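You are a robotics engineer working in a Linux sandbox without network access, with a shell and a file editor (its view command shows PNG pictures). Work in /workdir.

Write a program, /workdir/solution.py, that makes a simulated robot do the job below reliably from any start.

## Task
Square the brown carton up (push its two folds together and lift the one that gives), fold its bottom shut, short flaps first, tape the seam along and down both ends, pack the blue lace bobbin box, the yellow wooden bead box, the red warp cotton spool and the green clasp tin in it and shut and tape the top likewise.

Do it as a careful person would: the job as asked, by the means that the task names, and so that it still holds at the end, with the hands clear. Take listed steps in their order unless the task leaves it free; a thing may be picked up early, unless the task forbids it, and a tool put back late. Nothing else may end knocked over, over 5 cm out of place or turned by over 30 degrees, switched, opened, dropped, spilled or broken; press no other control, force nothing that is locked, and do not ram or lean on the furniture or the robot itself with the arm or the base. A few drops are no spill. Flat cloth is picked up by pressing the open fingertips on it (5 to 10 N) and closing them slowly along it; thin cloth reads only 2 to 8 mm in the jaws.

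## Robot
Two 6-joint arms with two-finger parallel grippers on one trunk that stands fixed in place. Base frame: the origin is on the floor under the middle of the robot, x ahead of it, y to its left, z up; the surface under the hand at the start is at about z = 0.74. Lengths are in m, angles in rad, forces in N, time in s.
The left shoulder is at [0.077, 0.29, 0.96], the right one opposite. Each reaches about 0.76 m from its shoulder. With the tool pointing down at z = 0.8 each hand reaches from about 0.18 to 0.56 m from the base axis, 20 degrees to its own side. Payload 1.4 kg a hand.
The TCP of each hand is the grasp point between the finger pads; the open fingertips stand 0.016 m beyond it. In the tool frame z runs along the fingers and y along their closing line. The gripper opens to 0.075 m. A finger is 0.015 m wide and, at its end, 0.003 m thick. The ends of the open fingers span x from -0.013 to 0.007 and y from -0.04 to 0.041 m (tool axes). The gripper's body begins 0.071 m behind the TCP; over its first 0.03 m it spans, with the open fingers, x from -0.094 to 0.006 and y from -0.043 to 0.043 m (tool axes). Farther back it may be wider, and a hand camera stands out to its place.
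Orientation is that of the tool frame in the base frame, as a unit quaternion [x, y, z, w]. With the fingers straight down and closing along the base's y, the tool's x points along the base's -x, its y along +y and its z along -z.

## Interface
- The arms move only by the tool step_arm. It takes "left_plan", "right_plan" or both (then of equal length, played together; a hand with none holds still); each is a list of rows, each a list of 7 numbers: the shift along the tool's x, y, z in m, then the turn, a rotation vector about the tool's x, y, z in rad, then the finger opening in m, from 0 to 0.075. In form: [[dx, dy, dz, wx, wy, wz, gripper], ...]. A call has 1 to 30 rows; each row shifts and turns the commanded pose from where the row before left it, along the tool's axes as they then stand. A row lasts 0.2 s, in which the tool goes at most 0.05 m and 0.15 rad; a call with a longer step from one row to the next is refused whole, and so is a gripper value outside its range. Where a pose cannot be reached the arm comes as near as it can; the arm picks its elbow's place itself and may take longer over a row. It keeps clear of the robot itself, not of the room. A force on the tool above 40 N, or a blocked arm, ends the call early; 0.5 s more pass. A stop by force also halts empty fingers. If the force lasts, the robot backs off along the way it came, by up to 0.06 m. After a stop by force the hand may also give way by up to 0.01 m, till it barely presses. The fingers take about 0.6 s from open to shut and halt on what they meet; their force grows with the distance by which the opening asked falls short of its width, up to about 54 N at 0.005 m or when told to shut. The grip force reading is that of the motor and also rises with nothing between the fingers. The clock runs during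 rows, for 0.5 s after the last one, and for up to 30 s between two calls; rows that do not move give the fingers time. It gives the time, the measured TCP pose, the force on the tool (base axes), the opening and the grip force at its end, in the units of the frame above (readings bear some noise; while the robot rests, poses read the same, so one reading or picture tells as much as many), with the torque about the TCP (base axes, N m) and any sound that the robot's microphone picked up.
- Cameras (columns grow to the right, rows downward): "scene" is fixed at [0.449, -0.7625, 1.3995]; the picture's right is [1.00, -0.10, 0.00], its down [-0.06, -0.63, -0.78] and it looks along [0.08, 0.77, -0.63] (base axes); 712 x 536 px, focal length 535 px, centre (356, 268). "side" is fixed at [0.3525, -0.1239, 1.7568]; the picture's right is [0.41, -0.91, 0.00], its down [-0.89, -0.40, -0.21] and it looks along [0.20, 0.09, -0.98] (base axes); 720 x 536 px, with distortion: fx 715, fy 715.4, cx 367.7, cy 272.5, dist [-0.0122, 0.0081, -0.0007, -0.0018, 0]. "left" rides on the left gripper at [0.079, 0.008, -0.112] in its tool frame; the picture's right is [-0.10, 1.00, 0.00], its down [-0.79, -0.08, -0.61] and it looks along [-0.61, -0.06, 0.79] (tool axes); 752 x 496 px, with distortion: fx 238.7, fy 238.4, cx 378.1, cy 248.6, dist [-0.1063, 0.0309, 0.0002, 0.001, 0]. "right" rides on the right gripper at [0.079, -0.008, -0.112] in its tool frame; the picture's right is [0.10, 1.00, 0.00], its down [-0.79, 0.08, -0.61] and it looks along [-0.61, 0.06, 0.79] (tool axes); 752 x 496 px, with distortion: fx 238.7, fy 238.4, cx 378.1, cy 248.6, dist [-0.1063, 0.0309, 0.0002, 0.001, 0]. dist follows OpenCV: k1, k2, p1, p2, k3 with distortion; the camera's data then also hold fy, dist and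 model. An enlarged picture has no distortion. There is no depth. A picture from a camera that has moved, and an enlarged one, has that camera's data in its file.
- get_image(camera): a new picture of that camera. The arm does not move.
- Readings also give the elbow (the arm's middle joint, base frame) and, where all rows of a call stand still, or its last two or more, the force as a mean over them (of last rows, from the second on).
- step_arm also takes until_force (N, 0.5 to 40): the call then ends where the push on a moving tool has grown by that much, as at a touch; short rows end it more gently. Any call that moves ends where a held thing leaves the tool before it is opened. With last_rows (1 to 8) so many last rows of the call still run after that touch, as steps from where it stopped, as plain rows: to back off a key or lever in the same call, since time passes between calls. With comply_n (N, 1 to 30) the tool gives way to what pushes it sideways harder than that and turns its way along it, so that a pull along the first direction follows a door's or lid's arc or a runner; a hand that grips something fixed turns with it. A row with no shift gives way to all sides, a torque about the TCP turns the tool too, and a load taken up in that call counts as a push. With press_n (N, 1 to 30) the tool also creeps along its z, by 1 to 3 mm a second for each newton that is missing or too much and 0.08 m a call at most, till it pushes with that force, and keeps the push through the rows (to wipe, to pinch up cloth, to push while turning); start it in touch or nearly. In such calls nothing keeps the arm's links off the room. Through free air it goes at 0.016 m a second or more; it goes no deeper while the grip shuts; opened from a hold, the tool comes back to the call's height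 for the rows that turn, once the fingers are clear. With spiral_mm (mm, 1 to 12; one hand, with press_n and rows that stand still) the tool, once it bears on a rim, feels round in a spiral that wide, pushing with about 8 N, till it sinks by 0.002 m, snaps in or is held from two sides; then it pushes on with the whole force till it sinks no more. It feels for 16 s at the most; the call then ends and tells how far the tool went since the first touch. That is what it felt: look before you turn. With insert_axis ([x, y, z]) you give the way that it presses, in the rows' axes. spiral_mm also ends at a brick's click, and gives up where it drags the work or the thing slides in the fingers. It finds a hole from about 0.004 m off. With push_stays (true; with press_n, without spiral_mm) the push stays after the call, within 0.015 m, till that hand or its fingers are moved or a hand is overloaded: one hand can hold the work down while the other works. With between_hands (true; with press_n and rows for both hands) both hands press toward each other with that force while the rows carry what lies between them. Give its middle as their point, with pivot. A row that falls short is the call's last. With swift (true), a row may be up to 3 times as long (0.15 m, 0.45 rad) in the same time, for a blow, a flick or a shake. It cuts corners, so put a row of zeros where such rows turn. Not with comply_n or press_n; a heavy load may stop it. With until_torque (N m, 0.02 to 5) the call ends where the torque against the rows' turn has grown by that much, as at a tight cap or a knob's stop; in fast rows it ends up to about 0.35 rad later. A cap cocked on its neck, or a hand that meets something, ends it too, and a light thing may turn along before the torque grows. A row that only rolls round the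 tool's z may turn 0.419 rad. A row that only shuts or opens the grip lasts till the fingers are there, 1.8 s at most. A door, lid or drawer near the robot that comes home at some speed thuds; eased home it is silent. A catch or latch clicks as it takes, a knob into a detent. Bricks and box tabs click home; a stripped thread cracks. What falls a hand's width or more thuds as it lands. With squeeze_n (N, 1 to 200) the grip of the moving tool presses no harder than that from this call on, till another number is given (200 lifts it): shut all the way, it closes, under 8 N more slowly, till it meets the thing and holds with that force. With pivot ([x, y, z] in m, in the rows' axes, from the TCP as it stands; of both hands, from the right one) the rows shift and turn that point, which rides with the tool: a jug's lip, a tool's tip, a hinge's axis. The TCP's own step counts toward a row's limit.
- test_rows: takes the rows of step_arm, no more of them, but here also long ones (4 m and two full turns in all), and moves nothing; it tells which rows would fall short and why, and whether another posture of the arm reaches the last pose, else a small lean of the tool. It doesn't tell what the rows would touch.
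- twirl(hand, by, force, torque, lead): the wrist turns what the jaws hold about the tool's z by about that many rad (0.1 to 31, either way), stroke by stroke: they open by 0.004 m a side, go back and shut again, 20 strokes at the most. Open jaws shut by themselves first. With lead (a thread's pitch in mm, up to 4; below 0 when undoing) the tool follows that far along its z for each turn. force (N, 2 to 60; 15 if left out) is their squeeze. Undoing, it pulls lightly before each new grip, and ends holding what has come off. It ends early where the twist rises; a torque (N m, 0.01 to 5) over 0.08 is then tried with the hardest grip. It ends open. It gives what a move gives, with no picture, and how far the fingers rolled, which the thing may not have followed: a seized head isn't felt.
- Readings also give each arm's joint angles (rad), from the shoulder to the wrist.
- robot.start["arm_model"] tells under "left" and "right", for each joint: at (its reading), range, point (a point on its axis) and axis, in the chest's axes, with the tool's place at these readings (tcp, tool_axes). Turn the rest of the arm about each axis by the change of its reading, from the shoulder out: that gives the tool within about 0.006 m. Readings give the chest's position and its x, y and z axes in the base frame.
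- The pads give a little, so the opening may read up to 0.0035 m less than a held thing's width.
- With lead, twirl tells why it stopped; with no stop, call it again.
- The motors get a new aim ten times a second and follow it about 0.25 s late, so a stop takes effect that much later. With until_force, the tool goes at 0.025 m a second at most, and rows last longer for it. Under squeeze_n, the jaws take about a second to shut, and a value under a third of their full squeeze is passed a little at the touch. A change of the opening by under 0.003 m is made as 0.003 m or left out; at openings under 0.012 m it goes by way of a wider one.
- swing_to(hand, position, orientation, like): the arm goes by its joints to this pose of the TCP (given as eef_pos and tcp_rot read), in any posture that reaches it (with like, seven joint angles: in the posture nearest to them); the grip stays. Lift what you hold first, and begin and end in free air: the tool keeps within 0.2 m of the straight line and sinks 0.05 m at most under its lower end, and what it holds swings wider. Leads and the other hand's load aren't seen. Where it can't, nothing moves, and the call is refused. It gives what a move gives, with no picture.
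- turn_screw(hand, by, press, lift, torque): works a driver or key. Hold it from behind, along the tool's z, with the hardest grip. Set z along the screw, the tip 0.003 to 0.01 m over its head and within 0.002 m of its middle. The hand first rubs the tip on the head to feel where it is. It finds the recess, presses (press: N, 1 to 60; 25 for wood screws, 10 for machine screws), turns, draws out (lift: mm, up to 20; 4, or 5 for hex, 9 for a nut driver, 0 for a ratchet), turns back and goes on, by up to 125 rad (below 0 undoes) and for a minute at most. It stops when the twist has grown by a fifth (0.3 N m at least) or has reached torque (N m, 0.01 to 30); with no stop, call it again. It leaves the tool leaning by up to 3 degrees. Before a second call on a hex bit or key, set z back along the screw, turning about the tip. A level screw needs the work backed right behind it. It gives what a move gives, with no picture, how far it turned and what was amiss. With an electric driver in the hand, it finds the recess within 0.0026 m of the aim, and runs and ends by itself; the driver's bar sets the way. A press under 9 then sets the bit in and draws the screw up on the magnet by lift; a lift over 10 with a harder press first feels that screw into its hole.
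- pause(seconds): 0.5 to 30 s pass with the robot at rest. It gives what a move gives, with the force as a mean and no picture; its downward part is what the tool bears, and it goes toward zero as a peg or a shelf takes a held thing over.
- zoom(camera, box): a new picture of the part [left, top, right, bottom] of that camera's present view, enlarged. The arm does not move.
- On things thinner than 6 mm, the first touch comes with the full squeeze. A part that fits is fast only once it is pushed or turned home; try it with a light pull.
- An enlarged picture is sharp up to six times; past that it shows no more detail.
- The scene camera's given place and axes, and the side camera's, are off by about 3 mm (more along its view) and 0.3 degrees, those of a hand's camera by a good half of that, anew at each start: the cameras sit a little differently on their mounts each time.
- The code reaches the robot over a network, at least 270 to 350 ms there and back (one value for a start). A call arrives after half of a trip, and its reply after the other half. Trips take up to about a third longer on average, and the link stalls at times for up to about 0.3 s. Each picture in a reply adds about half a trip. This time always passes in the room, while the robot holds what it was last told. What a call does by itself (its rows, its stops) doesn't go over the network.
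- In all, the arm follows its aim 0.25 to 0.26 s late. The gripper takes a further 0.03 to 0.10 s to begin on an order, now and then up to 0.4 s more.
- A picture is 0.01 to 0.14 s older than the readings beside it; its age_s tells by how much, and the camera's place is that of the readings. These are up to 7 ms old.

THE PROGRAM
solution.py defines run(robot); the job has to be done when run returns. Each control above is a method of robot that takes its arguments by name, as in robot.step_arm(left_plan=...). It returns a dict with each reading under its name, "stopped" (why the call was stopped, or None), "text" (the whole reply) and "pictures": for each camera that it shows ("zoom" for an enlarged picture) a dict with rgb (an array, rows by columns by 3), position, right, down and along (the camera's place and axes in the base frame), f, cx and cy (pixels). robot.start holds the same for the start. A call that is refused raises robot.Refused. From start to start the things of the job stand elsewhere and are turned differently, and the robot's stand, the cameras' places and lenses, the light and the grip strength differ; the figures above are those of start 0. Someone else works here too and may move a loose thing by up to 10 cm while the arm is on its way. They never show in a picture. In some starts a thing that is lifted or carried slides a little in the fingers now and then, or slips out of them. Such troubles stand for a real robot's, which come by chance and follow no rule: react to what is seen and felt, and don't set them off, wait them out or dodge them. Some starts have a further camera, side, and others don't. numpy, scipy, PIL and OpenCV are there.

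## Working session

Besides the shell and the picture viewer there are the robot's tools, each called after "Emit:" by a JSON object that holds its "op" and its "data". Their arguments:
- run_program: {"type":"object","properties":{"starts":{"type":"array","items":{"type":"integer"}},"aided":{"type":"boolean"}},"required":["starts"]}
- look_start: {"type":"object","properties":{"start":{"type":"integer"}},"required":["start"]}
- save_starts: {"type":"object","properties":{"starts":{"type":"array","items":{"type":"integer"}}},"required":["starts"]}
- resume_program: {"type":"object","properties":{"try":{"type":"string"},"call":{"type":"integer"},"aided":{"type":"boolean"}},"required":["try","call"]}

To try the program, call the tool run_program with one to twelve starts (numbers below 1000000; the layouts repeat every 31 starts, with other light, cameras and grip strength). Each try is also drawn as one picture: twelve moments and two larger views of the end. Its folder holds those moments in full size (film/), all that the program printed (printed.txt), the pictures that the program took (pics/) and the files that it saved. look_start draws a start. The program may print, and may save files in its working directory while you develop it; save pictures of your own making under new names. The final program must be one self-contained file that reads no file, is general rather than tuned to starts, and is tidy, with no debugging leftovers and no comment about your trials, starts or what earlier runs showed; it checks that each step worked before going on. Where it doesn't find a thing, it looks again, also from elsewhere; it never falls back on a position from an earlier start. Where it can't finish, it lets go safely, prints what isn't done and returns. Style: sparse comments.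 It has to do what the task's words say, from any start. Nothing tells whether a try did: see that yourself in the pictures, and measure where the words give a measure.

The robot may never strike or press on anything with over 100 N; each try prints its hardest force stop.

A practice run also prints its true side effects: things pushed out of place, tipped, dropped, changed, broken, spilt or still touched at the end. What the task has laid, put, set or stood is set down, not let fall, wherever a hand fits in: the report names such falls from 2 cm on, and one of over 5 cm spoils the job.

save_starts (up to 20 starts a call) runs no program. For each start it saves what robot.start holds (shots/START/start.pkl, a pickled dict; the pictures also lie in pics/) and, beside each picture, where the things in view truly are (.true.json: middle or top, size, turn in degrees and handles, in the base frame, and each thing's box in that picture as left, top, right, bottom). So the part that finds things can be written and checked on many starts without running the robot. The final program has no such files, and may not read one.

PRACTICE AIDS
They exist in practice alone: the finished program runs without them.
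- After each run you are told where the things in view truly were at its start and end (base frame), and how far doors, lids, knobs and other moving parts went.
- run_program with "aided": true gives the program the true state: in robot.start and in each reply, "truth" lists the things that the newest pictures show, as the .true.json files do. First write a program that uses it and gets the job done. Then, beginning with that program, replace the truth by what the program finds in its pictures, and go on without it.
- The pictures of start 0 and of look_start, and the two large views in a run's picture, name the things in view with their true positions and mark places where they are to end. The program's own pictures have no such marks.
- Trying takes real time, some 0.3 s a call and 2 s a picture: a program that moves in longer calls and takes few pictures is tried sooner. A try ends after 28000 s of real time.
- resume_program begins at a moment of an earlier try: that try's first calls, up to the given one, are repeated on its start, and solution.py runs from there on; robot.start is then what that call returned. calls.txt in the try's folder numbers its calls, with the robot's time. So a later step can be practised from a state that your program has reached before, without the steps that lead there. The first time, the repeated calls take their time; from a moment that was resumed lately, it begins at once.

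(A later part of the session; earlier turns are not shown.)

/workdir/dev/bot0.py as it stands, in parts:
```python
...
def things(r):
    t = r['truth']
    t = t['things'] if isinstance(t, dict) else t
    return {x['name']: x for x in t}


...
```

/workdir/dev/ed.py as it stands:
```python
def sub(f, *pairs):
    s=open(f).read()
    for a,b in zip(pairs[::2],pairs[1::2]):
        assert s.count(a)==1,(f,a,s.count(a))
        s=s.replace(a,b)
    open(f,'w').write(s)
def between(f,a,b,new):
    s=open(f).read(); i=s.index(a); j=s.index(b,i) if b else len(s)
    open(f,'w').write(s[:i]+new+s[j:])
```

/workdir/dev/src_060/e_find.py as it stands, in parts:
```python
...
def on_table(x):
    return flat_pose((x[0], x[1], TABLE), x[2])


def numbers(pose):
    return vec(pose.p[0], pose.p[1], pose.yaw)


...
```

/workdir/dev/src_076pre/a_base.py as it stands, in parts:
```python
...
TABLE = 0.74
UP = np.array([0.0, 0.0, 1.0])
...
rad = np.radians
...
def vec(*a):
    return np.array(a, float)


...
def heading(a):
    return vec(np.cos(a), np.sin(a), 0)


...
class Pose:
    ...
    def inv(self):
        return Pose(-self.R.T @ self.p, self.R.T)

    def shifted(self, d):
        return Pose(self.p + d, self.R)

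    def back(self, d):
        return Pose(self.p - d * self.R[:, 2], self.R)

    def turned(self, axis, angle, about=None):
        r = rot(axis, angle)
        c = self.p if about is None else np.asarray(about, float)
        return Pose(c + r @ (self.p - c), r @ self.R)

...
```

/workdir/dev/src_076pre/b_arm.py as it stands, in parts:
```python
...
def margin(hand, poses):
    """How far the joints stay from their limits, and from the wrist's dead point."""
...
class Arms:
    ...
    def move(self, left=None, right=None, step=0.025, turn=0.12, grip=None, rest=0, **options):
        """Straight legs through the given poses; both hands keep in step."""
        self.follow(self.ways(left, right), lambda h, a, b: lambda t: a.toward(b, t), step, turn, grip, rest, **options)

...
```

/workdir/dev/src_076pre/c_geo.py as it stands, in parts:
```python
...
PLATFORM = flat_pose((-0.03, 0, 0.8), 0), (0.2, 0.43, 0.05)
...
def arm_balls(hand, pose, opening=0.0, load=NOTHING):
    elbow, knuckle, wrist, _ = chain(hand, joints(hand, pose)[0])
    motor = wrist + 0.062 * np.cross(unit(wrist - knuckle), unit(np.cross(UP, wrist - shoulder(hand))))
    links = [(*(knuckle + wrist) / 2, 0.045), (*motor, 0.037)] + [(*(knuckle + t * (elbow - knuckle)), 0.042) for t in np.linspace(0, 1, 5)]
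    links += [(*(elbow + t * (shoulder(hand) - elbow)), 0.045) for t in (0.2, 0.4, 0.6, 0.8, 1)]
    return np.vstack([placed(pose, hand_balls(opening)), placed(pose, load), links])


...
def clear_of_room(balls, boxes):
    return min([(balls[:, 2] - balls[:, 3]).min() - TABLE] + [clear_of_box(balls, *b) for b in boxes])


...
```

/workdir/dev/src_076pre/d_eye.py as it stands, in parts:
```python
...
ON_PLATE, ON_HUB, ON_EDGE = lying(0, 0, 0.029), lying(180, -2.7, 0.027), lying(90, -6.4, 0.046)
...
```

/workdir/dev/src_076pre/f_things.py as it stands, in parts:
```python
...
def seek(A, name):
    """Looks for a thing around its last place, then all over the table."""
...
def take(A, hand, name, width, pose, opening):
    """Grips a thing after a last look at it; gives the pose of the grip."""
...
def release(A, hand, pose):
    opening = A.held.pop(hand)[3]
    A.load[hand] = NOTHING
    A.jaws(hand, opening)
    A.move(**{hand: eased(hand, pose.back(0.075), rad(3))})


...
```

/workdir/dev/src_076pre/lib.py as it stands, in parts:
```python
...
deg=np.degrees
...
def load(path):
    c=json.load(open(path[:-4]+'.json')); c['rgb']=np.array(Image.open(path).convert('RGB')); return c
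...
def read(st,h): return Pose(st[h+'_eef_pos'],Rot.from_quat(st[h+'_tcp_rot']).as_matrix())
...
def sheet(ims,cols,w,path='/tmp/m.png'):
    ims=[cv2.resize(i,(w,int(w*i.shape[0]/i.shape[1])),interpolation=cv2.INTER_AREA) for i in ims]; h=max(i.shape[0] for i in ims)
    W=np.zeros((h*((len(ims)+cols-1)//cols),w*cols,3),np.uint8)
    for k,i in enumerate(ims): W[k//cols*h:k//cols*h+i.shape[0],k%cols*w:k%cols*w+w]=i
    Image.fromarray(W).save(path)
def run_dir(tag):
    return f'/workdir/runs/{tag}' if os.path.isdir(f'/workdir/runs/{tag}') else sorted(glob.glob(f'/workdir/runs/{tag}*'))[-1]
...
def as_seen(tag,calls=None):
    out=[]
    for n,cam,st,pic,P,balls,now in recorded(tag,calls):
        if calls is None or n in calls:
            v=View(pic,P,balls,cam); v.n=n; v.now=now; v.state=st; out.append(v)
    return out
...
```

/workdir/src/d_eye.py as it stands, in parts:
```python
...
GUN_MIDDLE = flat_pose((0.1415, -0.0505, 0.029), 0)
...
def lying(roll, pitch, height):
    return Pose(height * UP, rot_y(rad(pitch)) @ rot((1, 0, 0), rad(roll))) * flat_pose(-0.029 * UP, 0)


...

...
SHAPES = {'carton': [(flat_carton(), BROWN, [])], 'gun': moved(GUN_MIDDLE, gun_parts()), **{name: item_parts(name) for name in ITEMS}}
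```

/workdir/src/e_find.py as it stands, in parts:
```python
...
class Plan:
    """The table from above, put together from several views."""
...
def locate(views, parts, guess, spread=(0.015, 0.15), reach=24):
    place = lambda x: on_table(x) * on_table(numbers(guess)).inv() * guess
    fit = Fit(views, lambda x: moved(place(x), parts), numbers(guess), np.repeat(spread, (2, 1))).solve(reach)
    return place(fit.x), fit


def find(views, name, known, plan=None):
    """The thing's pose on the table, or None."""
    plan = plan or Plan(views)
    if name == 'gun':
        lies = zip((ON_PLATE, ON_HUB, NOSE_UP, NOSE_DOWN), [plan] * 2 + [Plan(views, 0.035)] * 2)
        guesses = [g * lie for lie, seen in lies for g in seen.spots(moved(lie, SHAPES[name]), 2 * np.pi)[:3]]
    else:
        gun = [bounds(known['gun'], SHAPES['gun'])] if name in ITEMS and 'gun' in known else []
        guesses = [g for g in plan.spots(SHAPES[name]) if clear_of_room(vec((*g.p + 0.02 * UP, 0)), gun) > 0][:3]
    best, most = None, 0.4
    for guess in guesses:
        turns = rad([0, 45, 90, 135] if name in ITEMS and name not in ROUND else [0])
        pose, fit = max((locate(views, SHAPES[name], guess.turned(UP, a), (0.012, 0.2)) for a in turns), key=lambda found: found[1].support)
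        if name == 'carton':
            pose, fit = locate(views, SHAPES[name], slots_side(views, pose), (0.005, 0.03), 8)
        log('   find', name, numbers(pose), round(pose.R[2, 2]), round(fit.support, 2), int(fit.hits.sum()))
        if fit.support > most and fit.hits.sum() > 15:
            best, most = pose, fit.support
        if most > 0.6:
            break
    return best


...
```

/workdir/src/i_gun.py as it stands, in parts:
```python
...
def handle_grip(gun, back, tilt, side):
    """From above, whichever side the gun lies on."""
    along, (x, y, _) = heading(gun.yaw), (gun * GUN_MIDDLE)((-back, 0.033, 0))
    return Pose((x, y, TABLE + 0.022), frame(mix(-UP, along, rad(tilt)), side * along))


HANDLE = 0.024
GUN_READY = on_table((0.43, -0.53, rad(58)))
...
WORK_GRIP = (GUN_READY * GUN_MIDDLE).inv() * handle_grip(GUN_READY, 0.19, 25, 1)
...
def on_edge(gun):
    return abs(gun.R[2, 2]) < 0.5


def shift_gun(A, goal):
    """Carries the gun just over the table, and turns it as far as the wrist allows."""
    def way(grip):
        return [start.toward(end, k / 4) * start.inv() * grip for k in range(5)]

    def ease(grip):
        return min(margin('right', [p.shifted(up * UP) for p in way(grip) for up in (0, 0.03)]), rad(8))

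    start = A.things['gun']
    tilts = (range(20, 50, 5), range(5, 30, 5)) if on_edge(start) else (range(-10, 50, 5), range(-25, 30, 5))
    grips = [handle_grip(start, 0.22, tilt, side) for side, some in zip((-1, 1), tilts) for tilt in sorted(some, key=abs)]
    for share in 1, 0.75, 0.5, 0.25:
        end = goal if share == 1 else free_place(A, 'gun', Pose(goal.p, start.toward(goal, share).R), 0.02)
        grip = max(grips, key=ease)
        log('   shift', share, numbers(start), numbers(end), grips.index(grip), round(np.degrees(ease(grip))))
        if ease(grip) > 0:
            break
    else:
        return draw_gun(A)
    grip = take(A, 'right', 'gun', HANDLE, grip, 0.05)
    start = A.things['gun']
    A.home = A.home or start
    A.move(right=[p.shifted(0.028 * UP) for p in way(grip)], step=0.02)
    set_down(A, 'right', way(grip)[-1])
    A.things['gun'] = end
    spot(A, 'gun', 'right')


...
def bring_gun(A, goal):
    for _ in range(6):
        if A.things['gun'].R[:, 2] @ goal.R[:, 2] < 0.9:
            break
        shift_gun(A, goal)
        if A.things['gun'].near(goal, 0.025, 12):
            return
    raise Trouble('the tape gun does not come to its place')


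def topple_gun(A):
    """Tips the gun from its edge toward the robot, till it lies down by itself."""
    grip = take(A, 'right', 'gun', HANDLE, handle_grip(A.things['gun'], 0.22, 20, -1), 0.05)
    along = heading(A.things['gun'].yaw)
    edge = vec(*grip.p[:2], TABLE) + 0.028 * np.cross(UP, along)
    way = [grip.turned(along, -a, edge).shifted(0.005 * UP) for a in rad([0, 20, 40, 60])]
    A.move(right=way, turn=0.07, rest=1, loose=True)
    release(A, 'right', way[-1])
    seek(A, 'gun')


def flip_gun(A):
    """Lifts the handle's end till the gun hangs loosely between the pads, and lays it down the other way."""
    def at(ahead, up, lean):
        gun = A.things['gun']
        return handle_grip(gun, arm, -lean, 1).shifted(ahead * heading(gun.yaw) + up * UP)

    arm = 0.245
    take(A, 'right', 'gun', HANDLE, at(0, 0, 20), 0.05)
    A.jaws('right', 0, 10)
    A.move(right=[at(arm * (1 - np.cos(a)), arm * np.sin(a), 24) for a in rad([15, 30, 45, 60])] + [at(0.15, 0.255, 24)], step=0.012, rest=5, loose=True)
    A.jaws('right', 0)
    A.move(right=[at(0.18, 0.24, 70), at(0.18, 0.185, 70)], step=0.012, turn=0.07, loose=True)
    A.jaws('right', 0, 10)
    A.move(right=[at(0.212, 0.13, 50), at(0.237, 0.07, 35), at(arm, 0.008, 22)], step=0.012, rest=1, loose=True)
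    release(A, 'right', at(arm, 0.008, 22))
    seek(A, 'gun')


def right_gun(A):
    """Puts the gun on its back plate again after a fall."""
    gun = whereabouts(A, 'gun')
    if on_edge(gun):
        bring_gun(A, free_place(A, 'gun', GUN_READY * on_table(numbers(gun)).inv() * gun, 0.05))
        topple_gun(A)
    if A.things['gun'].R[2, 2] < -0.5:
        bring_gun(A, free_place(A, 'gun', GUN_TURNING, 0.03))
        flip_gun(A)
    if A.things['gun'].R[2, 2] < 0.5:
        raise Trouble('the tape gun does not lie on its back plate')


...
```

Emit:
{"op": "run_program", "data": {"starts": [44,33,38,42], "aided": true}}

```text
start 44: the program ran to its end; ended at 125 s after 71 calls; force stops 0; side effects: none; picture: runs/079_start44/film.png
truly, at the start (base frame, m): brown carton middle [0.484, -0.016, 0.741], turned -96.0 degrees; blue lace bobbin box middle [0.739, 0.235, 0.754], turned -136.0 degrees; brown carton inside top [0.44, -0.012, 0.813], turned -96.0 degrees; yellow wooden bead box middle [0.546, 0.38, 0.758], turned 141.0 degrees; red warp cotton spool middle [0.361, 0.244, 0.761], turned 152.0 degrees; green clasp tin middle [0.569, 0.167, 0.757], turned -127.0 degrees; brown carton front bottom flap middle [0.399, -0.008, 0.741], turned to 0.0 degrees (shut 90.0, open 0.0); brown carton left bottom flap middle [0.406, 0.022, 0.747], turned to 0.0 degrees (shut 90.0, open 0.0); brown carton back bottom flap middle [0.385, -0.147, 0.75], turned to 0.0 degrees (shut 90.0, open 0.0); brown carton right bottom flap middle [0.386, -0.177, 0.744], turned to -0.0 degrees (shut 90.0, open 0.0); brown carton left wall middle [0.487, 0.014, 0.747], turned to 2.0 degrees (shut 90.0, open 0.0); brown carton back wall middle [0.47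, -0.155, 0.75], turned to 178.0 degrees (shut 90.0, open 0.0); brown carton right wall middle [0.468, -0.185, 0.744], turned to 2.0 degrees (shut 90.0, open 0.0); brown carton left top flap middle [0.569, 0.006, 0.747], turned to 0.0 degrees (shut 90.0, open 0.0); brown carton front top flap middle [0.569, -0.024, 0.741], turned to 0.0 degrees (shut 90.0, open 0.0); brown carton back top flap middle [0.556, -0.164, 0.75], turned to 0.0 degrees (shut 90.0, open 0.0)
truly, at the end (base frame, m): brown carton middle [0.496, 0.011, 0.741], turned -104.0 degrees; blue lace bobbin box middle [0.739, 0.235, 0.754], turned -136.0 degrees; brown carton inside top [0.453, 0.022, 0.813], turned -104.0 degrees; yellow wooden bead box middle [0.546, 0.38, 0.758], turned 141.0 degrees; red warp cotton spool middle [0.361, 0.244, 0.761], turned 152.0 degrees; green clasp tin middle [0.569, 0.167, 0.757], turned -127.0 degrees; brown carton right bottom flap middle [0.376, -0.134, 0.744], turned to -0.0 degrees (shut 90.0, open 0.0); red tape gun middle [0.575, -0.376, 0.789], turned 146.0 degrees; brown carton back bottom flap middle [0.38, -0.104, 0.75], turned to 0.0 degrees (shut 90.0, open 0.0); brown carton back wall middle [0.463, -0.124, 0.75], turned to 178.0 degrees (shut 90.0, open 0.0); brown carton left bottom flap middle [0.424, 0.06, 0.747], turned to 0.0 degrees (shut 90.0, open 0.0); brown carton front bottom flap middle [0.413, 0.032, 0.742], turned to 0.0 degrees (shut 90.0, open 0.0); brown carton back top flap middle [0.546, -0.145, 0.75], turned to 0.0 degrees (shut 90.0, open 0.0); door lever middle [0.189, 0.622, 1.021], turned to -0.0 degrees (shut 0.0, open 40.0); brown carton left wall middle [0.504, 0.041, 0.747], turned to 2.0 degrees (shut 90.0, open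 0.0)
truly, parts that move: brown carton front bottom flap turns from 90 (shut) to 0 (open) degrees: 0 at the start, 0 to 0 on the way, 0 at the end; brown carton left bottom flap turns from 90 (shut) to 0 (open) degrees: 0 at the start, 0 to 0 on the way, 0 at the end; brown carton back bottom flap turns from 90 (shut) to 0 (open) degrees: 0 at the start, 0 to 0 on the way, 0 at the end; brown carton right bottom flap turns from 90 (shut) to 0 (open) degrees: -0 at the start, -0 to -0 on the way, -0 at the end; brown carton left wall turns from 90 (shut) to 0 (open) degrees: 2 at the start, 2 to 2 on the way, 2 at the end; brown carton back wall turns from 90 (shut) to 0 (open) degrees: 178 at the start, 178 to 178 on the way, 178 at the end; brown carton right wall turns from 90 (shut) to 0 (open) degrees: 2 at the start, 2 to 2 on the way, 2 at the end; brown carton left top flap turns from 90 (shut) to 0 (open) degrees: 0 at the start, 0 to 0 on the way, 0 at the end
Setback: the tape gun does not come to its place
Setback: the tape gun does not come to its place
Setback: the tape gun does not come to its place

start 33: the program ran to its end; ended at 123 s after 71 calls; force stops 0; side effects: none; picture: runs/079_start33/film.png
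truly, at the start (base frame, m): brown carton middle [0.417, -0.023, 0.741], turned -127.0 degrees; blue lace bobbin box middle [0.315, 0.297, 0.754], turned 145.0 degrees; brown carton inside top [0.381, 0.003, 0.813], turned -127.0 degrees; yellow wooden bead box middle [0.545, 0.171, 0.758], turned -116.0 degrees; red warp cotton spool middle [0.425, 0.178, 0.761], turned 88.0 degrees; green clasp tin middle [0.479, 0.269, 0.757], turned -60.0 degrees; brown carton back bottom flap middle [0.265, -0.085, 0.75], turned to 0.0 degrees (shut 90.0, open 0.0); brown carton right bottom flap middle [0.249, -0.111, 0.744], turned to -0.0 degrees (shut 90.0, open 0.0); brown carton back wall middle [0.333, -0.136, 0.75], turned to 178.0 degrees (shut 90.0, open 0.0); brown carton front bottom flap middle [0.348, 0.027, 0.741], turned to 0.0 degrees (shut 90.0, open 0.0); brown carton right wall middle [0.315, -0.16, 0.744], turned to 2.0 degrees (shut 90.0, open 0.0); brown carton left bottom flap middle [0.369, 0.05, 0.747], turned to 0.0 degrees (shut 90.0, open 0.0); brown carton left wall middle [0.434, 0.001, 0.747], turned to 2.0 degrees (shut 90.0, open 0.0); brown carton back top flap middle [0.402, -0.187, 0.75], turned to 0.0 degrees (shut 90.0, open 0.0); brown carton right top flap middle [0.381, -0.209, 0.744], turned to -0.0 degrees (shut 90.0, open 0.0); brown carton front top flap middle [0.485, -0.074, 0.741], turned to 0.0 degrees (shut 90.0, open 0.0)
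truly, at the end (base frame, m): brown carton middle [0.417, -0.023, 0.741], turned -127.0 degrees; blue lace bobbin box middle [0.315, 0.297, 0.754], turned 145.0 degrees; brown carton inside top [0.381, 0.003, 0.813], turned -127.0 degrees; yellow wooden bead box middle [0.545, 0.171, 0.758], turned -116.0 degrees; red warp cotton spool middle [0.425, 0.178, 0.761], turned 88.0 degrees; green clasp tin middle [0.479, 0.269, 0.757], turned -60.0 degrees; brown carton right top flap middle [0.381, -0.209, 0.744], turned to -0.0 degrees (shut 90.0, open 0.0); brown carton back top flap middle [0.402, -0.187, 0.75], turned to 0.0 degrees (shut 90.0, open 0.0); brown carton right wall middle [0.315, -0.16, 0.744], turned to 2.0 degrees (shut 90.0, open 0.0); brown carton back wall middle [0.333, -0.136, 0.75], turned to 178.0 degrees (shut 90.0, open 0.0); brown carton right bottom flap middle [0.249, -0.111, 0.744], turned to -0.0 degrees (shut 90.0, open 0.0); brown carton left bottom flap middle [0.369, 0.05, 0.747], turned to 0.0 degrees (shut 90.0, open 0.0); brown carton back bottom flap middle [0.265, -0.085, 0.75], turned to 0.0 degrees (shut 90.0, open 0.0); brown carton front bottom flap middle [0.348, 0.027, 0.741], turned to 0.0 degrees (shut 90.0, open 0.0); brown carton left wall middle [0.434, 0.001, 0.747], turned to 2.0 degrees (shut 90.0, open 0.0); brown carton front top flap middle [0.485, -0.074, 0.741], turned to 0.0 degrees (shut 90.0, open 0.0)
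truly, parts that move: brown carton back bottom flap turns from 90 (shut) to 0 (open) degrees: 0 at the start, 0 to 0 on the way, 0 at the end; brown carton right bottom flap turns from 90 (shut) to 0 (open) degrees: -0 at the start, -0 to -0 on the way, -0 at the end; brown carton back wall turns from 90 (shut) to 0 (open) degrees: 178 at the start, 178 to 178 on the way, 178 at the end; brown carton front bottom flap turns from 90 (shut) to 0 (open) degrees: 0 at the start, 0 to 0 on the way, 0 at the end; brown carton right wall turns from 90 (shut) to 0 (open) degrees: 2 at the start, 2 to 2 on the way, 2 at the end; brown carton left bottom flap turns from 90 (shut) to 0 (open) degrees: 0 at the start, 0 to 0 on the way, 0 at the end; brown carton left wall turns from 90 (shut) to 0 (open) degrees: 2 at the start, 2 to 2 on the way, 2 at the end; brown carton back top flap turns from 90 (shut) to 0 (open) degrees: 0 at the start, 0 to 0 on the way, 0 at the end
Setback: the tape gun does not come to its place
Setback: the tape gun does not come to its place
Setback: the tape gun does not come to its place

start 38: the program ran to its end; ended at 186 s after 97 calls; force stops 0; side effects: none; picture: runs/079_start38/film.png
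truly, at the start (base frame, m): blue lace bobbin box middle [0.33, 0.065, 0.754], turned -85.0 degrees; brown carton inside top [0.45, -0.15, 0.813], turned -90.0 degrees; yellow wooden bead box middle [0.613, 0.13, 0.758], turned 71.0 degrees; red warp cotton spool middle [0.526, -0.003, 0.761], turned 175.0 degrees; green clasp tin middle [0.459, 0.214, 0.757], turned 23.0 degrees; brown carton left bottom flap middle [0.413, -0.12, 0.747], turned to 0.0 degrees (shut 90.0, open 0.0); brown carton front bottom flap middle [0.41, -0.15, 0.741], turned to 0.0 degrees (shut 90.0, open 0.0); brown carton back bottom flap middle [0.409, -0.29, 0.75], turned to 0.0 degrees (shut 90.0, open 0.0); brown carton left wall middle [0.495, -0.12, 0.747], turned to 2.0 degrees (shut 90.0, open 0.0); brown carton right bottom flap middle [0.413, -0.32, 0.744], turned to -0.0 degrees (shut 90.0, open 0.0); brown carton back wall middle [0.495, -0.29, 0.75], turned to 178.0 degrees (shut 90.0, open 0.0); brown carton right wall middle [0.495, -0.32, 0.744], turned to 2.0 degrees (shut 90.0, open 0.0); brown carton left top flap middle [0.577, -0.12, 0.747], turned to 0.0 degrees (shut 90.0, open 0.0); brown carton front top flap middle [0.58, -0.15, 0.741], turned to 0.0 degrees (shut 90.0, open 0.0); brown carton back top flap middle [0.58, -0.29, 0.75], turned to 0.0 degrees (shut 90.0, open 0.0); brown carton right top flap middle [0.577, -0.32, 0.744], turned to -0.0 degrees (shut 90.0, open 0.0)
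truly, at the end (base frame, m): brown carton middle [0.495, -0.149, 0.745], turned -90.0 degrees; blue lace bobbin box middle [0.47, 0.305, 0.754], turned 0.0 degrees; brown carton inside top [0.45, -0.151, 0.816], turned -90.0 degrees; yellow wooden bead box middle [0.613, 0.13, 0.758], turned 71.0 degrees; red warp cotton spool middle [0.541, 0.219, 0.761], turned 149.0 degrees; green clasp tin middle [0.433, 0.135, 0.758], turned 27.0 degrees; red tape gun middle [0.524, -0.286, 0.797], turned 167.0 degrees; brown carton back bottom flap middle [0.409, -0.289, 0.748], turned to 0.1 degrees (shut 90.0, open 0.0); brown carton right bottom flap middle [0.412, -0.319, 0.742], turned to 0.2 degrees (shut 90.0, open 0.0); brown carton back wall middle [0.494, -0.289, 0.748], turned to 178.0 degrees (shut 90.0, open 0.0); brown carton front bottom flap middle [0.409, -0.149, 0.745], turned to 0.0 degrees (shut 90.0, open 0.0); brown carton right wall middle [0.494, -0.319, 0.741], turned to 2.0 degrees (shut 90.0, open 0.0); brown carton left bottom flap middle [0.413, -0.119, 0.752], turned to 0.2 degrees (shut 90.0, open 0.0); brown carton left wall middle [0.495, -0.119, 0.752], turned to 2.0 degrees (shut 90.0, open 0.0); brown carton back top flap middle [0.58, -0.289, 0.748], turned to 0.0 degrees (shut 90.0, open 0.0); brown carton right top flap middle [0.576, -0.319, 0.742], turned to 0.3 degrees (shut 90.0, open 0.0)
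truly, parts that move: brown carton left bottom flap turns from 90 (shut) to 0 (open) degrees: 0 at the start, 0 to 0.2 on the way, 0.2 at the end; brown carton front bottom flap turns from 90 (shut) to 0 (open) degrees: 0 at the start, 0 to 0 on the way, 0 at the end; brown carton back bottom flap turns from 90 (shut) to 0 (open) degrees: 0 at the start, 0 to 0.1 on the way, 0.1 at the end; brown carton left wall turns from 90 (shut) to 0 (open) degrees: 2 at the start, 2 to 2 on the way, 2 at the end; brown carton right bottom flap turns from 90 (shut) to 0 (open) degrees: -0 at the start, -0 to 0.2 on the way, 0.2 at the end; brown carton back wall turns from 90 (shut) to 0 (open) degrees: 178 at the start, 178 to 178 on the way, 178 at the end; brown carton right wall turns from 90 (shut) to 0 (open) degrees: 2 at the start, 2 to 2 on the way, 2 at the end; brown carton left top flap turns from 90 (shut) to 0 (open) degrees: 0 at the start, 0 to 0.2 on the way, 0.2 at the end
Setback: the tape gun does not come to its place
Setback: the tape gun does not come to its place
Setback: the tape gun does not come to its place

start 42: the program ran to its end; ended at 255 s after 146 calls; force stops 0; side effects: none; picture: runs/079_start42/film.png
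truly, at the start (base frame, m): brown carton middle [0.347, -0.068, 0.741], turned -62.0 degrees; blue lace bobbin box middle [0.335, 0.132, 0.754], turned 88.0 degrees; brown carton inside top [0.308, -0.089, 0.813], turned -62.0 degrees; yellow wooden bead box middle [0.514, 0.153, 0.758], turned -101.0 degrees; red warp cotton spool middle [0.409, 0.252, 0.761], turned -138.0 degrees; green clasp tin middle [0.43, 0.094, 0.757], turned -116.0 degrees; brown carton left wall middle [0.333, -0.041, 0.747], turned to 2.0 degrees (shut 90.0, open 0.0); brown carton left bottom flap middle [0.261, -0.08, 0.747], turned to 0.0 degrees (shut 90.0, open 0.0); brown carton front bottom flap middle [0.272, -0.108, 0.741], turned to 0.0 degrees (shut 90.0, open 0.0); brown carton left top flap middle [0.405, -0.002, 0.747], turned to 0.0 degrees (shut 90.0, open 0.0); brown carton front top flap middle [0.423, -0.027, 0.741], turned to 0.0 degrees (shut 90.0, open 0.0); brown carton back wall middle [0.413, -0.191, 0.75], turned to 178.0 degrees (shut 90.0, open 0.0); brown carton back bottom flap middle [0.338, -0.231, 0.75], turned to 0.0 degrees (shut 90.0, open 0.0); brown carton right wall middle [0.428, -0.218, 0.744], turned to 2.0 degrees (shut 90.0, open 0.0); brown carton back top flap middle [0.489, -0.151, 0.75], turned to 0.0 degrees (shut 90.0, open 0.0); brown carton right bottom flap middle [0.355, -0.256, 0.744], turned to -0.0 degrees (shut 90.0, open 0.0)
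truly, at the end (base frame, m): brown carton middle [0.347, -0.067, 0.741], turned -62.0 degrees; blue lace bobbin box middle [0.526, 0.274, 0.754], turned 180.0 degrees; brown carton inside top [0.308, -0.088, 0.813], turned -62.0 degrees; yellow wooden bead box middle [0.514, 0.153, 0.758], turned -101.0 degrees; red warp cotton spool middle [0.409, 0.252, 0.761], turned -138.0 degrees; green clasp tin middle [0.419, 0.158, 0.758], turned 139.0 degrees; brown carton back bottom flap middle [0.338, -0.231, 0.75], turned to 0.0 degrees (shut 90.0, open 0.0); brown carton back wall middle [0.413, -0.191, 0.75], turned to 178.0 degrees (shut 90.0, open 0.0); brown carton front bottom flap middle [0.272, -0.108, 0.741], turned to 0.0 degrees (shut 90.0, open 0.0); brown carton right bottom flap middle [0.355, -0.256, 0.744], turned to -0.0 degrees (shut 90.0, open 0.0); brown carton left bottom flap middle [0.261, -0.08, 0.747], turned to 0.0 degrees (shut 90.0, open 0.0); door lever middle [0.089, 0.522, 1.021], turned to -0.0 degrees (shut 0.0, open 40.0); brown carton right wall middle [0.427, -0.218, 0.744], turned to 2.0 degrees (shut 90.0, open 0.0); brown carton left wall middle [0.333, -0.041, 0.747], turned to 2.0 degrees (shut 90.0, open 0.0); brown carton back top flap middle [0.488, -0.151, 0.75], turned to 0.0 degrees (shut 90.0, open 0.0); brown carton right top flap middle [0.5, -0.179, 0.744], turned to -0.0 degrees (shut 90.0, open 0.0)
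truly, parts that move: brown carton left wall turns from 90 (shut) to 0 (open) degrees: 2 at the start, 2 to 2 on the way, 2 at the end; brown carton left bottom flap turns from 90 (shut) to 0 (open) degrees: 0 at the start, 0 to 0 on the way, 0 at the end; brown carton front bottom flap turns from 90 (shut) to 0 (open) degrees: 0 at the start, 0 to 0 on the way, 0 at the end; brown carton left top flap turns from 90 (shut) to 0 (open) degrees: 0 at the start, 0 to 0 on the way, 0 at the end; brown carton front top flap turns from 90 (shut) to 0 (open) degrees: 0 at the start, 0 to 0 on the way, 0 at the end; brown carton back wall turns from 90 (shut) to 0 (open) degrees: 178 at the start, 178 to 178 on the way, 178 at the end; brown carton back bottom flap turns from 90 (shut) to 0 (open) degrees: 0 at the start, 0 to 0 on the way, 0 at the end; brown carton right wall turns from 90 (shut) to 0 (open) degrees: 2 at the start, 2 to 2 on the way, 2 at the end
Setback: the gun is nowhere to be seen
Setback: the gun is nowhere to be seen
Setback: the gun is nowhere to be seen
```

```bash
cd /workdir/runs; for s in 44 33 38 42; do echo ---- $s; grep -v "^#\|spots\|find gun .* 0\.[0-3]\|PIC" 079_start$s/log.txt | sed -n '/STEP drop/,$p' | cut -c1-150 | head -14; done; grep "find gun" 079_start42/log.txt | sort -k7 -n | tail -3;  cat > /tmp/t.py <<'EOF'
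exec(open('/workdir/src/lib.py').read())
ims=[]
for s in 44,33,38,42:
    fs=sorted(glob.glob(f'/workdir/runs/079_start{s}/pics/*_right.png'),key=lambda f:int(os.path.basename(f).split('_')[0]))
    ims+=[np.array(Image.open(f).convert('RGB')) for f in fs[-3:-1]]
sheet(ims,4,450)
EOF
python3 /tmp/t.py
```

```text
---- 44
==== STEP drop 68.5
   spot gun [ 0.4754 -0.4871  1.009 ] [ 0.4758 -0.488   1.0233] 0.67 112 ([0.476, -0.487, 0.769], 58.0, 0)
   seat 0.998 17451.0
   drop at 0.634193551166352
   find gun [ 0.5926 -0.3489  2.561 ] 0 0.74 168
   gun (array([ 0.5926, -0.3489,  2.561 ]), np.float64(2.091787749208366e-16)) ([0.575, -0.376, 0.789], 146.0, 90)
==== STEP ready_gun 102.1
!!SETBACK ready_gun the tape gun does not come to its place
!!SETBACK ready_gun the tape gun does not come to its place
!!SETBACK ready_gun the tape gun does not come to its place
STUCK the tape gun does not come to its place
   gun (array([ 0.5926, -0.3489,  2.561 ]), np.float64(2.091787749208366e-16)) ([0.575, -0.376, 0.789], 146.0, 90)
---- 33
==== STEP drop 68.6
   spot gun [ 0.4291 -0.5317  1.0023] [ 0.4293 -0.5337  1.0154] 0.68 115 ([0.429, -0.534, 0.769], 57.0, 0)
   seat 0.996 18108.5
   drop at 0.38515825880775334
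   find gun [ 0.6034 -0.538   2.0765] 0 0.65 66
   gun (array([ 0.6034, -0.538 ,  2.0765]), np.float64(2.0917877492083663e-16)) None
==== STEP ready_gun 101.1
!!SETBACK ready_gun the tape gun does not come to its place
!!SETBACK ready_gun the tape gun does not come to its place
!!SETBACK ready_gun the tape gun does not come to its place
STUCK the tape gun does not come to its place
   gun (array([ 0.6034, -0.538 ,  2.0765]), np.float64(2.0917877492083663e-16)) None
---- 38
==== STEP drop 130.4
   spot gun [ 0.4303 -0.5307  1.0064] [ 0.43   -0.5301  1.0201] 0.66 111 ([0.433, -0.533, 0.769], 57.0, 0)
   seat 0.998 18950.0
   drop at 0.9161835022978249
   find gun [ 0.5315 -0.253   2.881 ] 0 0.49 140
   find gun [ 0.5141 -0.3112  2.8946] 0 0.51 140
   gun (array([ 0.5141, -0.3112,  2.8946]), np.float64(2.1988368209359574e-16)) ([0.524, -0.286, 0.797], 167.0, 92)
==== STEP ready_gun 162.2
!!SETBACK ready_gun the tape gun does not come to its place
!!SETBACK ready_gun the tape gun does not come to its place
!!SETBACK ready_gun the tape gun does not come to its place
STUCK the tape gun does not come to its place
   gun (array([ 0.5141, -0.3112,  2.8946]), np.float64(2.1988368209359574e-16)) ([0.524, -0.286, 0.797], 167.0, 92)
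---- 42
==== STEP drop 130.8
   spot gun [ 0.4286 -0.5299  1.0029] [ 0.4298 -0.5318  1.024 ] 0.65 113 ([0.422, -0.526, 0.769], 58.0, 0)
   seat 0.996 17536.5
   drop at 0.5168597682757924
!!SETBACK drop the gun is nowhere to be seen
!!SETBACK drop the gun is nowhere to be seen
!!SETBACK drop the gun is nowhere to be seen
STUCK the gun is nowhere to be seen
   gun False None
   find gun [ 0.8018 -0.7666 -0.7636] 1 0.17 6
   find gun [ 0.8024 -0.7457 -0.7367] 1 0.19 7
   find gun [ 0.8077 -0.7641 -0.8752] 1 0.09 4
```

View /tmp/m.png

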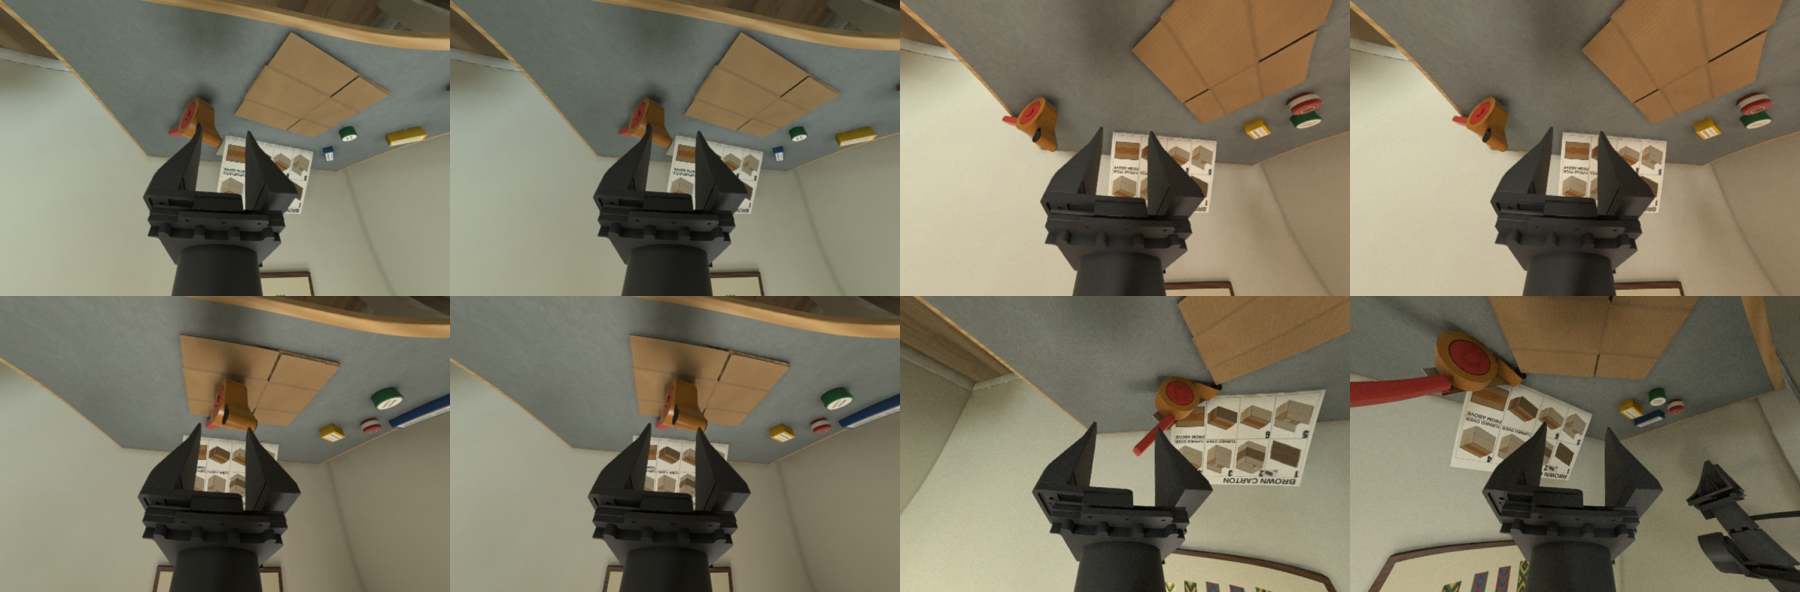

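```bash
cd /workdir/src; cat > /tmp/e1.py <<'EOF'
exec(open('/workdir/dev/ed.py').read())
sub('d_eye.py',"ON_PLATE, ON_HUB, NOSE_DOWN, NOSE_UP = lying(0, 0, 0.029), lying(180, -2.7, 0.027), lying(90, -8, 0.046), lying(-90, -19.6, 0.049)",
"ON_PLATE, ON_HUB = lying(0, 0, 0.029), lying(180, -2.7, 0.027)\nON_EDGE = lying(-90, -19.6, 0.049), lying(90, -8, 0.046), lying(-90, 48.6, 0.085)")
sub('e_find.py',"zip((ON_PLATE, ON_HUB, NOSE_UP, NOSE_DOWN), [plan] * 2 + [Plan(views, 0.035)] * 2)","zip((ON_PLATE, ON_HUB, *ON_EDGE), [plan] * 2 + [Plan(views, 0.035)] * 2 + [Plan(views, 0.09)])")
sub('i_gun.py',"A.things['gun'].R[:, 2] @ goal.R[:, 2] < 0.9","A.things['gun'].R[2] @ goal.R[2] < 0.95",
"""    along, (x, y, _) = heading(gun.yaw), (gun * GUN_MIDDLE)((-back, 0.033, 0))
    return Pose((x, y, TABLE + 0.022),""","""    along, (x, y, z) = heading(gun.yaw), (gun * GUN_MIDDLE)((-back, 0.033, 0))
    return Pose((x, y, max(z - 0.007, TABLE + 0.022)),""",
"""    grips = [handle_grip(start, 0.22, tilt, side)""","""    grips = [handle_grip(start, 0.24 if on_edge(start) else 0.22, tilt, side)""",
"GUN_TURNING = on_table((0.455, -0.48, rad(150))) * ON_HUB","GUN_TOPPLING, GUN_TURNING = on_table((0.47, -0.46, rad(-15))), on_table((0.455, -0.48, rad(150))) * ON_HUB",
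"GUN_READY * on_table(numbers(gun)).inv() * gun, 0.05","GUN_TOPPLING * on_table((*gun(0.029 * UP)[:2], gun.yaw)).inv() * gun, 0.04")
between('i_gun.py','def topple_gun','def flip_gun','''def topple_gun(A):
    """Tips the gun from its edge to the right, till it lies down by itself."""
    grip = take(A, 'right', 'gun', HANDLE, handle_grip(A.things['gun'], 0.24, 20, -1), 0.05)
    along = heading(A.things['gun'].yaw)
    edge = vec(*grip.p[:2], TABLE) - 0.028 * np.cross(UP, along)
    way = [grip.turned(along, a, edge).shifted(0.005 * UP) for a in rad([0, 20, 40, 60])]
    A.move(right=way, turn=0.07, rest=1, loose=True)
    release(A, 'right', way[-1])
    seek(A, 'gun')


''')
EOF
python3 /tmp/e1.py; cat > /tmp/t.py <<'EOF'
exec(open('/workdir/src/lib.py').read())
import time
def log(*a):
    if a[0].startswith('   find') and a[4]>0.3: print('     ',a[3],a[4],end='')
V=pickle.load(open(run_dir('079_start42')+'/views.pkl','rb'))
ns=[v[0] for v in V if v[1]=='left'][-3:]
for n in ns:
    vs=as_seen('079_start42',range(n,n+4))
    t=[v.now.get('red tape gun') for v in vs if v.now.get('red tape gun')]
    t0=time.time(); p=find(vs,'gun',{})
    print('\n',[v.n for v in vs],t and (t[-1]['centre'],t[-1]['yaw'],t[-1]['tilt']), p and (p((0,0,0.029)),round(deg(p.yaw)),p.R[2].round(1)),round(time.time()-t0,1))
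    if p:
        for pitch in 42,45,48.6,52,55:
            print(pitch,[round(locate(vs,SHAPES['gun'],on_table((*p((0,0,0.029))[:2],p.yaw))*lying(-90,pitch,h))[1].support,2) for h in (0.08,0.085,0.09)])
for lie in ON_EDGE:
    g=GUN_TOPPLING*lie; grip=handle_grip(g,0.24,20,-1); along=heading(g.yaw); edge=vec(*grip.p[:2], TABLE) - 0.028 * np.cross(UP, along)
    way = [grip.turned(along, a, edge).shifted(0.005 * UP) for a in rad([0, 20, 40, 60])]
    print([round(deg(margin('right',[p]))) for p in [grip.back(0.075)]+way+[way[-1].back(0.075)]],way[-1].R[:,2],way[-1].p,clear_of_room(arm_balls('right',way[-1],0.05),[PLATFORM]),clear_of_room(arm_balls('right',way[-1].back(0.075),0.05),[PLATFORM]))
EOF
python3 /tmp/t.py| sed 's/np.float64//g; s/array//g'
```

```text
      1 0.31      0 0.31      0 0.72
 [125, 126, 127, 128] ([0.545, -0.347, 0.827], 69.0, 90) (([ 0.5514, -0.3486,  0.825 ]), 70, ([-0.8, -0.7,  0. ])) 3.6
42 [(0.45), (0.46), (0.48)]
45 [(0.56), (0.56), (0.56)]
48.6 [(0.72), (0.72), (0.71)]
52 [(0.65), (0.64), (0.64)]
55 [(0.57), (0.56), (0.57)]
      0 0.74
 [131, 132, 133, 134] ([0.545, -0.347, 0.827], 69.0, 90) (([ 0.5523, -0.3469,  0.825 ]), 71, ([-0.8, -0.7,  0. ])) 3.5
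42 [(0.42), (0.42), (0.45)]
45 [(0.48), (0.51), (0.51)]
48.6 [(0.73), (0.74), (0.74)]
52 [(0.62), (0.63), (0.62)]
55 [(0.55), (0.55), (0.52)]
      1 0.32      0 0.73
 [136, 137, 138, 139] [] (([ 0.5472, -0.3458,  0.825 ]), 71, ([-0.8, -0.7,  0. ])) 3.6
42 [(0.42), (0.46), (0.46)]
45 [(0.52), (0.55), (0.52)]
48.6 [(0.73), (0.73), (0.74)]
52 [(0.63), (0.63), (0.63)]
55 [(0.53), (0.52), (0.51)]
[47, 49, 55, 36, 21, 9] [ 0.541   0.6975 -0.4698] [ 0.3654 -0.4693  0.782 ] 0.009624985912050743 0.04486345919152235
[48, 49, 55, 36, 20, 10] [ 0.541   0.6975 -0.4698] [ 0.3696 -0.4673  0.7802] 0.007902973010361913 0.04314144628983352
[33, 46, 35, 15, -20, -30] [ 0.541   0.6975 -0.4698] [ 0.3795 -0.5968  0.851 ] 0.06499999999999992 0.06499999999999992
```

```bash
cd /workdir/src; ls -la; wc -l *.py; ls /workdir/runs | tail -20
```

```text
total 180
drwxr-xr-x 3 agent agent  4096 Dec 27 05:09 .
drwxr-xr-x 9 agent agent  4096 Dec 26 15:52 ..
-rw-r--r-- 1 agent agent  2868 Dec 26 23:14 a_base.py
-rw-r--r-- 1 agent agent 10096 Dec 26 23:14 b_arm.py
-rwxr-xr-x 1 agent agent   362 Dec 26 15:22 build.sh
-rw-r--r-- 1 agent agent  5095 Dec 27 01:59 c_geo.py
-rw-r--r-- 1 agent agent    20 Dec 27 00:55 cfg.py
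-rw-r--r-- 1 agent agent 14972 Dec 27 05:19 d_eye.py
-rw-r--r-- 1 agent agent  7275 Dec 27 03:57 dev.py
-rw-r--r-- 1 agent agent 12581 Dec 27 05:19 e_find.py
-rw-r--r-- 1 agent agent  7775 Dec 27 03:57 f_carton.py
-rw-r--r-- 1 agent agent  7551 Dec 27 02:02 f_things.py
-rw-r--r-- 1 agent agent  3780 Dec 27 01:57 fake.py
-rw-r--r-- 1 agent agent  4743 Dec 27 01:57 g_square.py
-rw-r--r-- 1 agent agent  5747 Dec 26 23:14 h_fold.py
-rw-r--r-- 1 agent agent  6978 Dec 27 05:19 i_gun.py
-rw-r--r-- 1 agent agent  3278 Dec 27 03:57 i_tape.py
-rw-r--r-- 1 agent agent  5908 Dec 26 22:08 j_turn.py
-rw-r--r-- 1 agent agent  6451 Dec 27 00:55 k_pack.py
-rw-r--r-- 1 agent agent  5070 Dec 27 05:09 l_job.py
-rw-r--r-- 1 agent agent  4176 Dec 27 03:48 lib.py
drwxr-xr-x 2 agent agent  4096 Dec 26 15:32 old
-rw-r--r-- 1 agent agent  1494 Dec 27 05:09 x_gun.py
-rw-r--r-- 1 agent agent   552 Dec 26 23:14 x_job.py
-rw-r--r-- 1 agent agent   495 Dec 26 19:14 x_t.py
-rw-r--r-- 1 agent agent  2290 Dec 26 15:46 x_t2.py
   127 a_base.py
   223 b_arm.py
   109 c_geo.py
     1 cfg.py
   300 d_eye.py
   191 dev.py
   218 e_find.py
   147 f_carton.py
   164 f_things.py
    68 fake.py
    98 g_square.py
    90 h_fold.py
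   164 i_gun.py
    62 i_tape.py
   125 j_turn.py
   126 k_pack.py
   142 l_job.py
    73 lib.py
    40 x_gun.py
    18 x_job.py
    12 x_t.py
    38 x_t2.py
  2536 total
075_start33
075_start36
075_start38
075_start42
075_start44
075_start48
075_start50
075_start53
075_start55
075_start59
075_start72
076_start44
077_start44
078_start31
078_start33
078_start44
079_start33
079_start38
079_start42
079_start44
```

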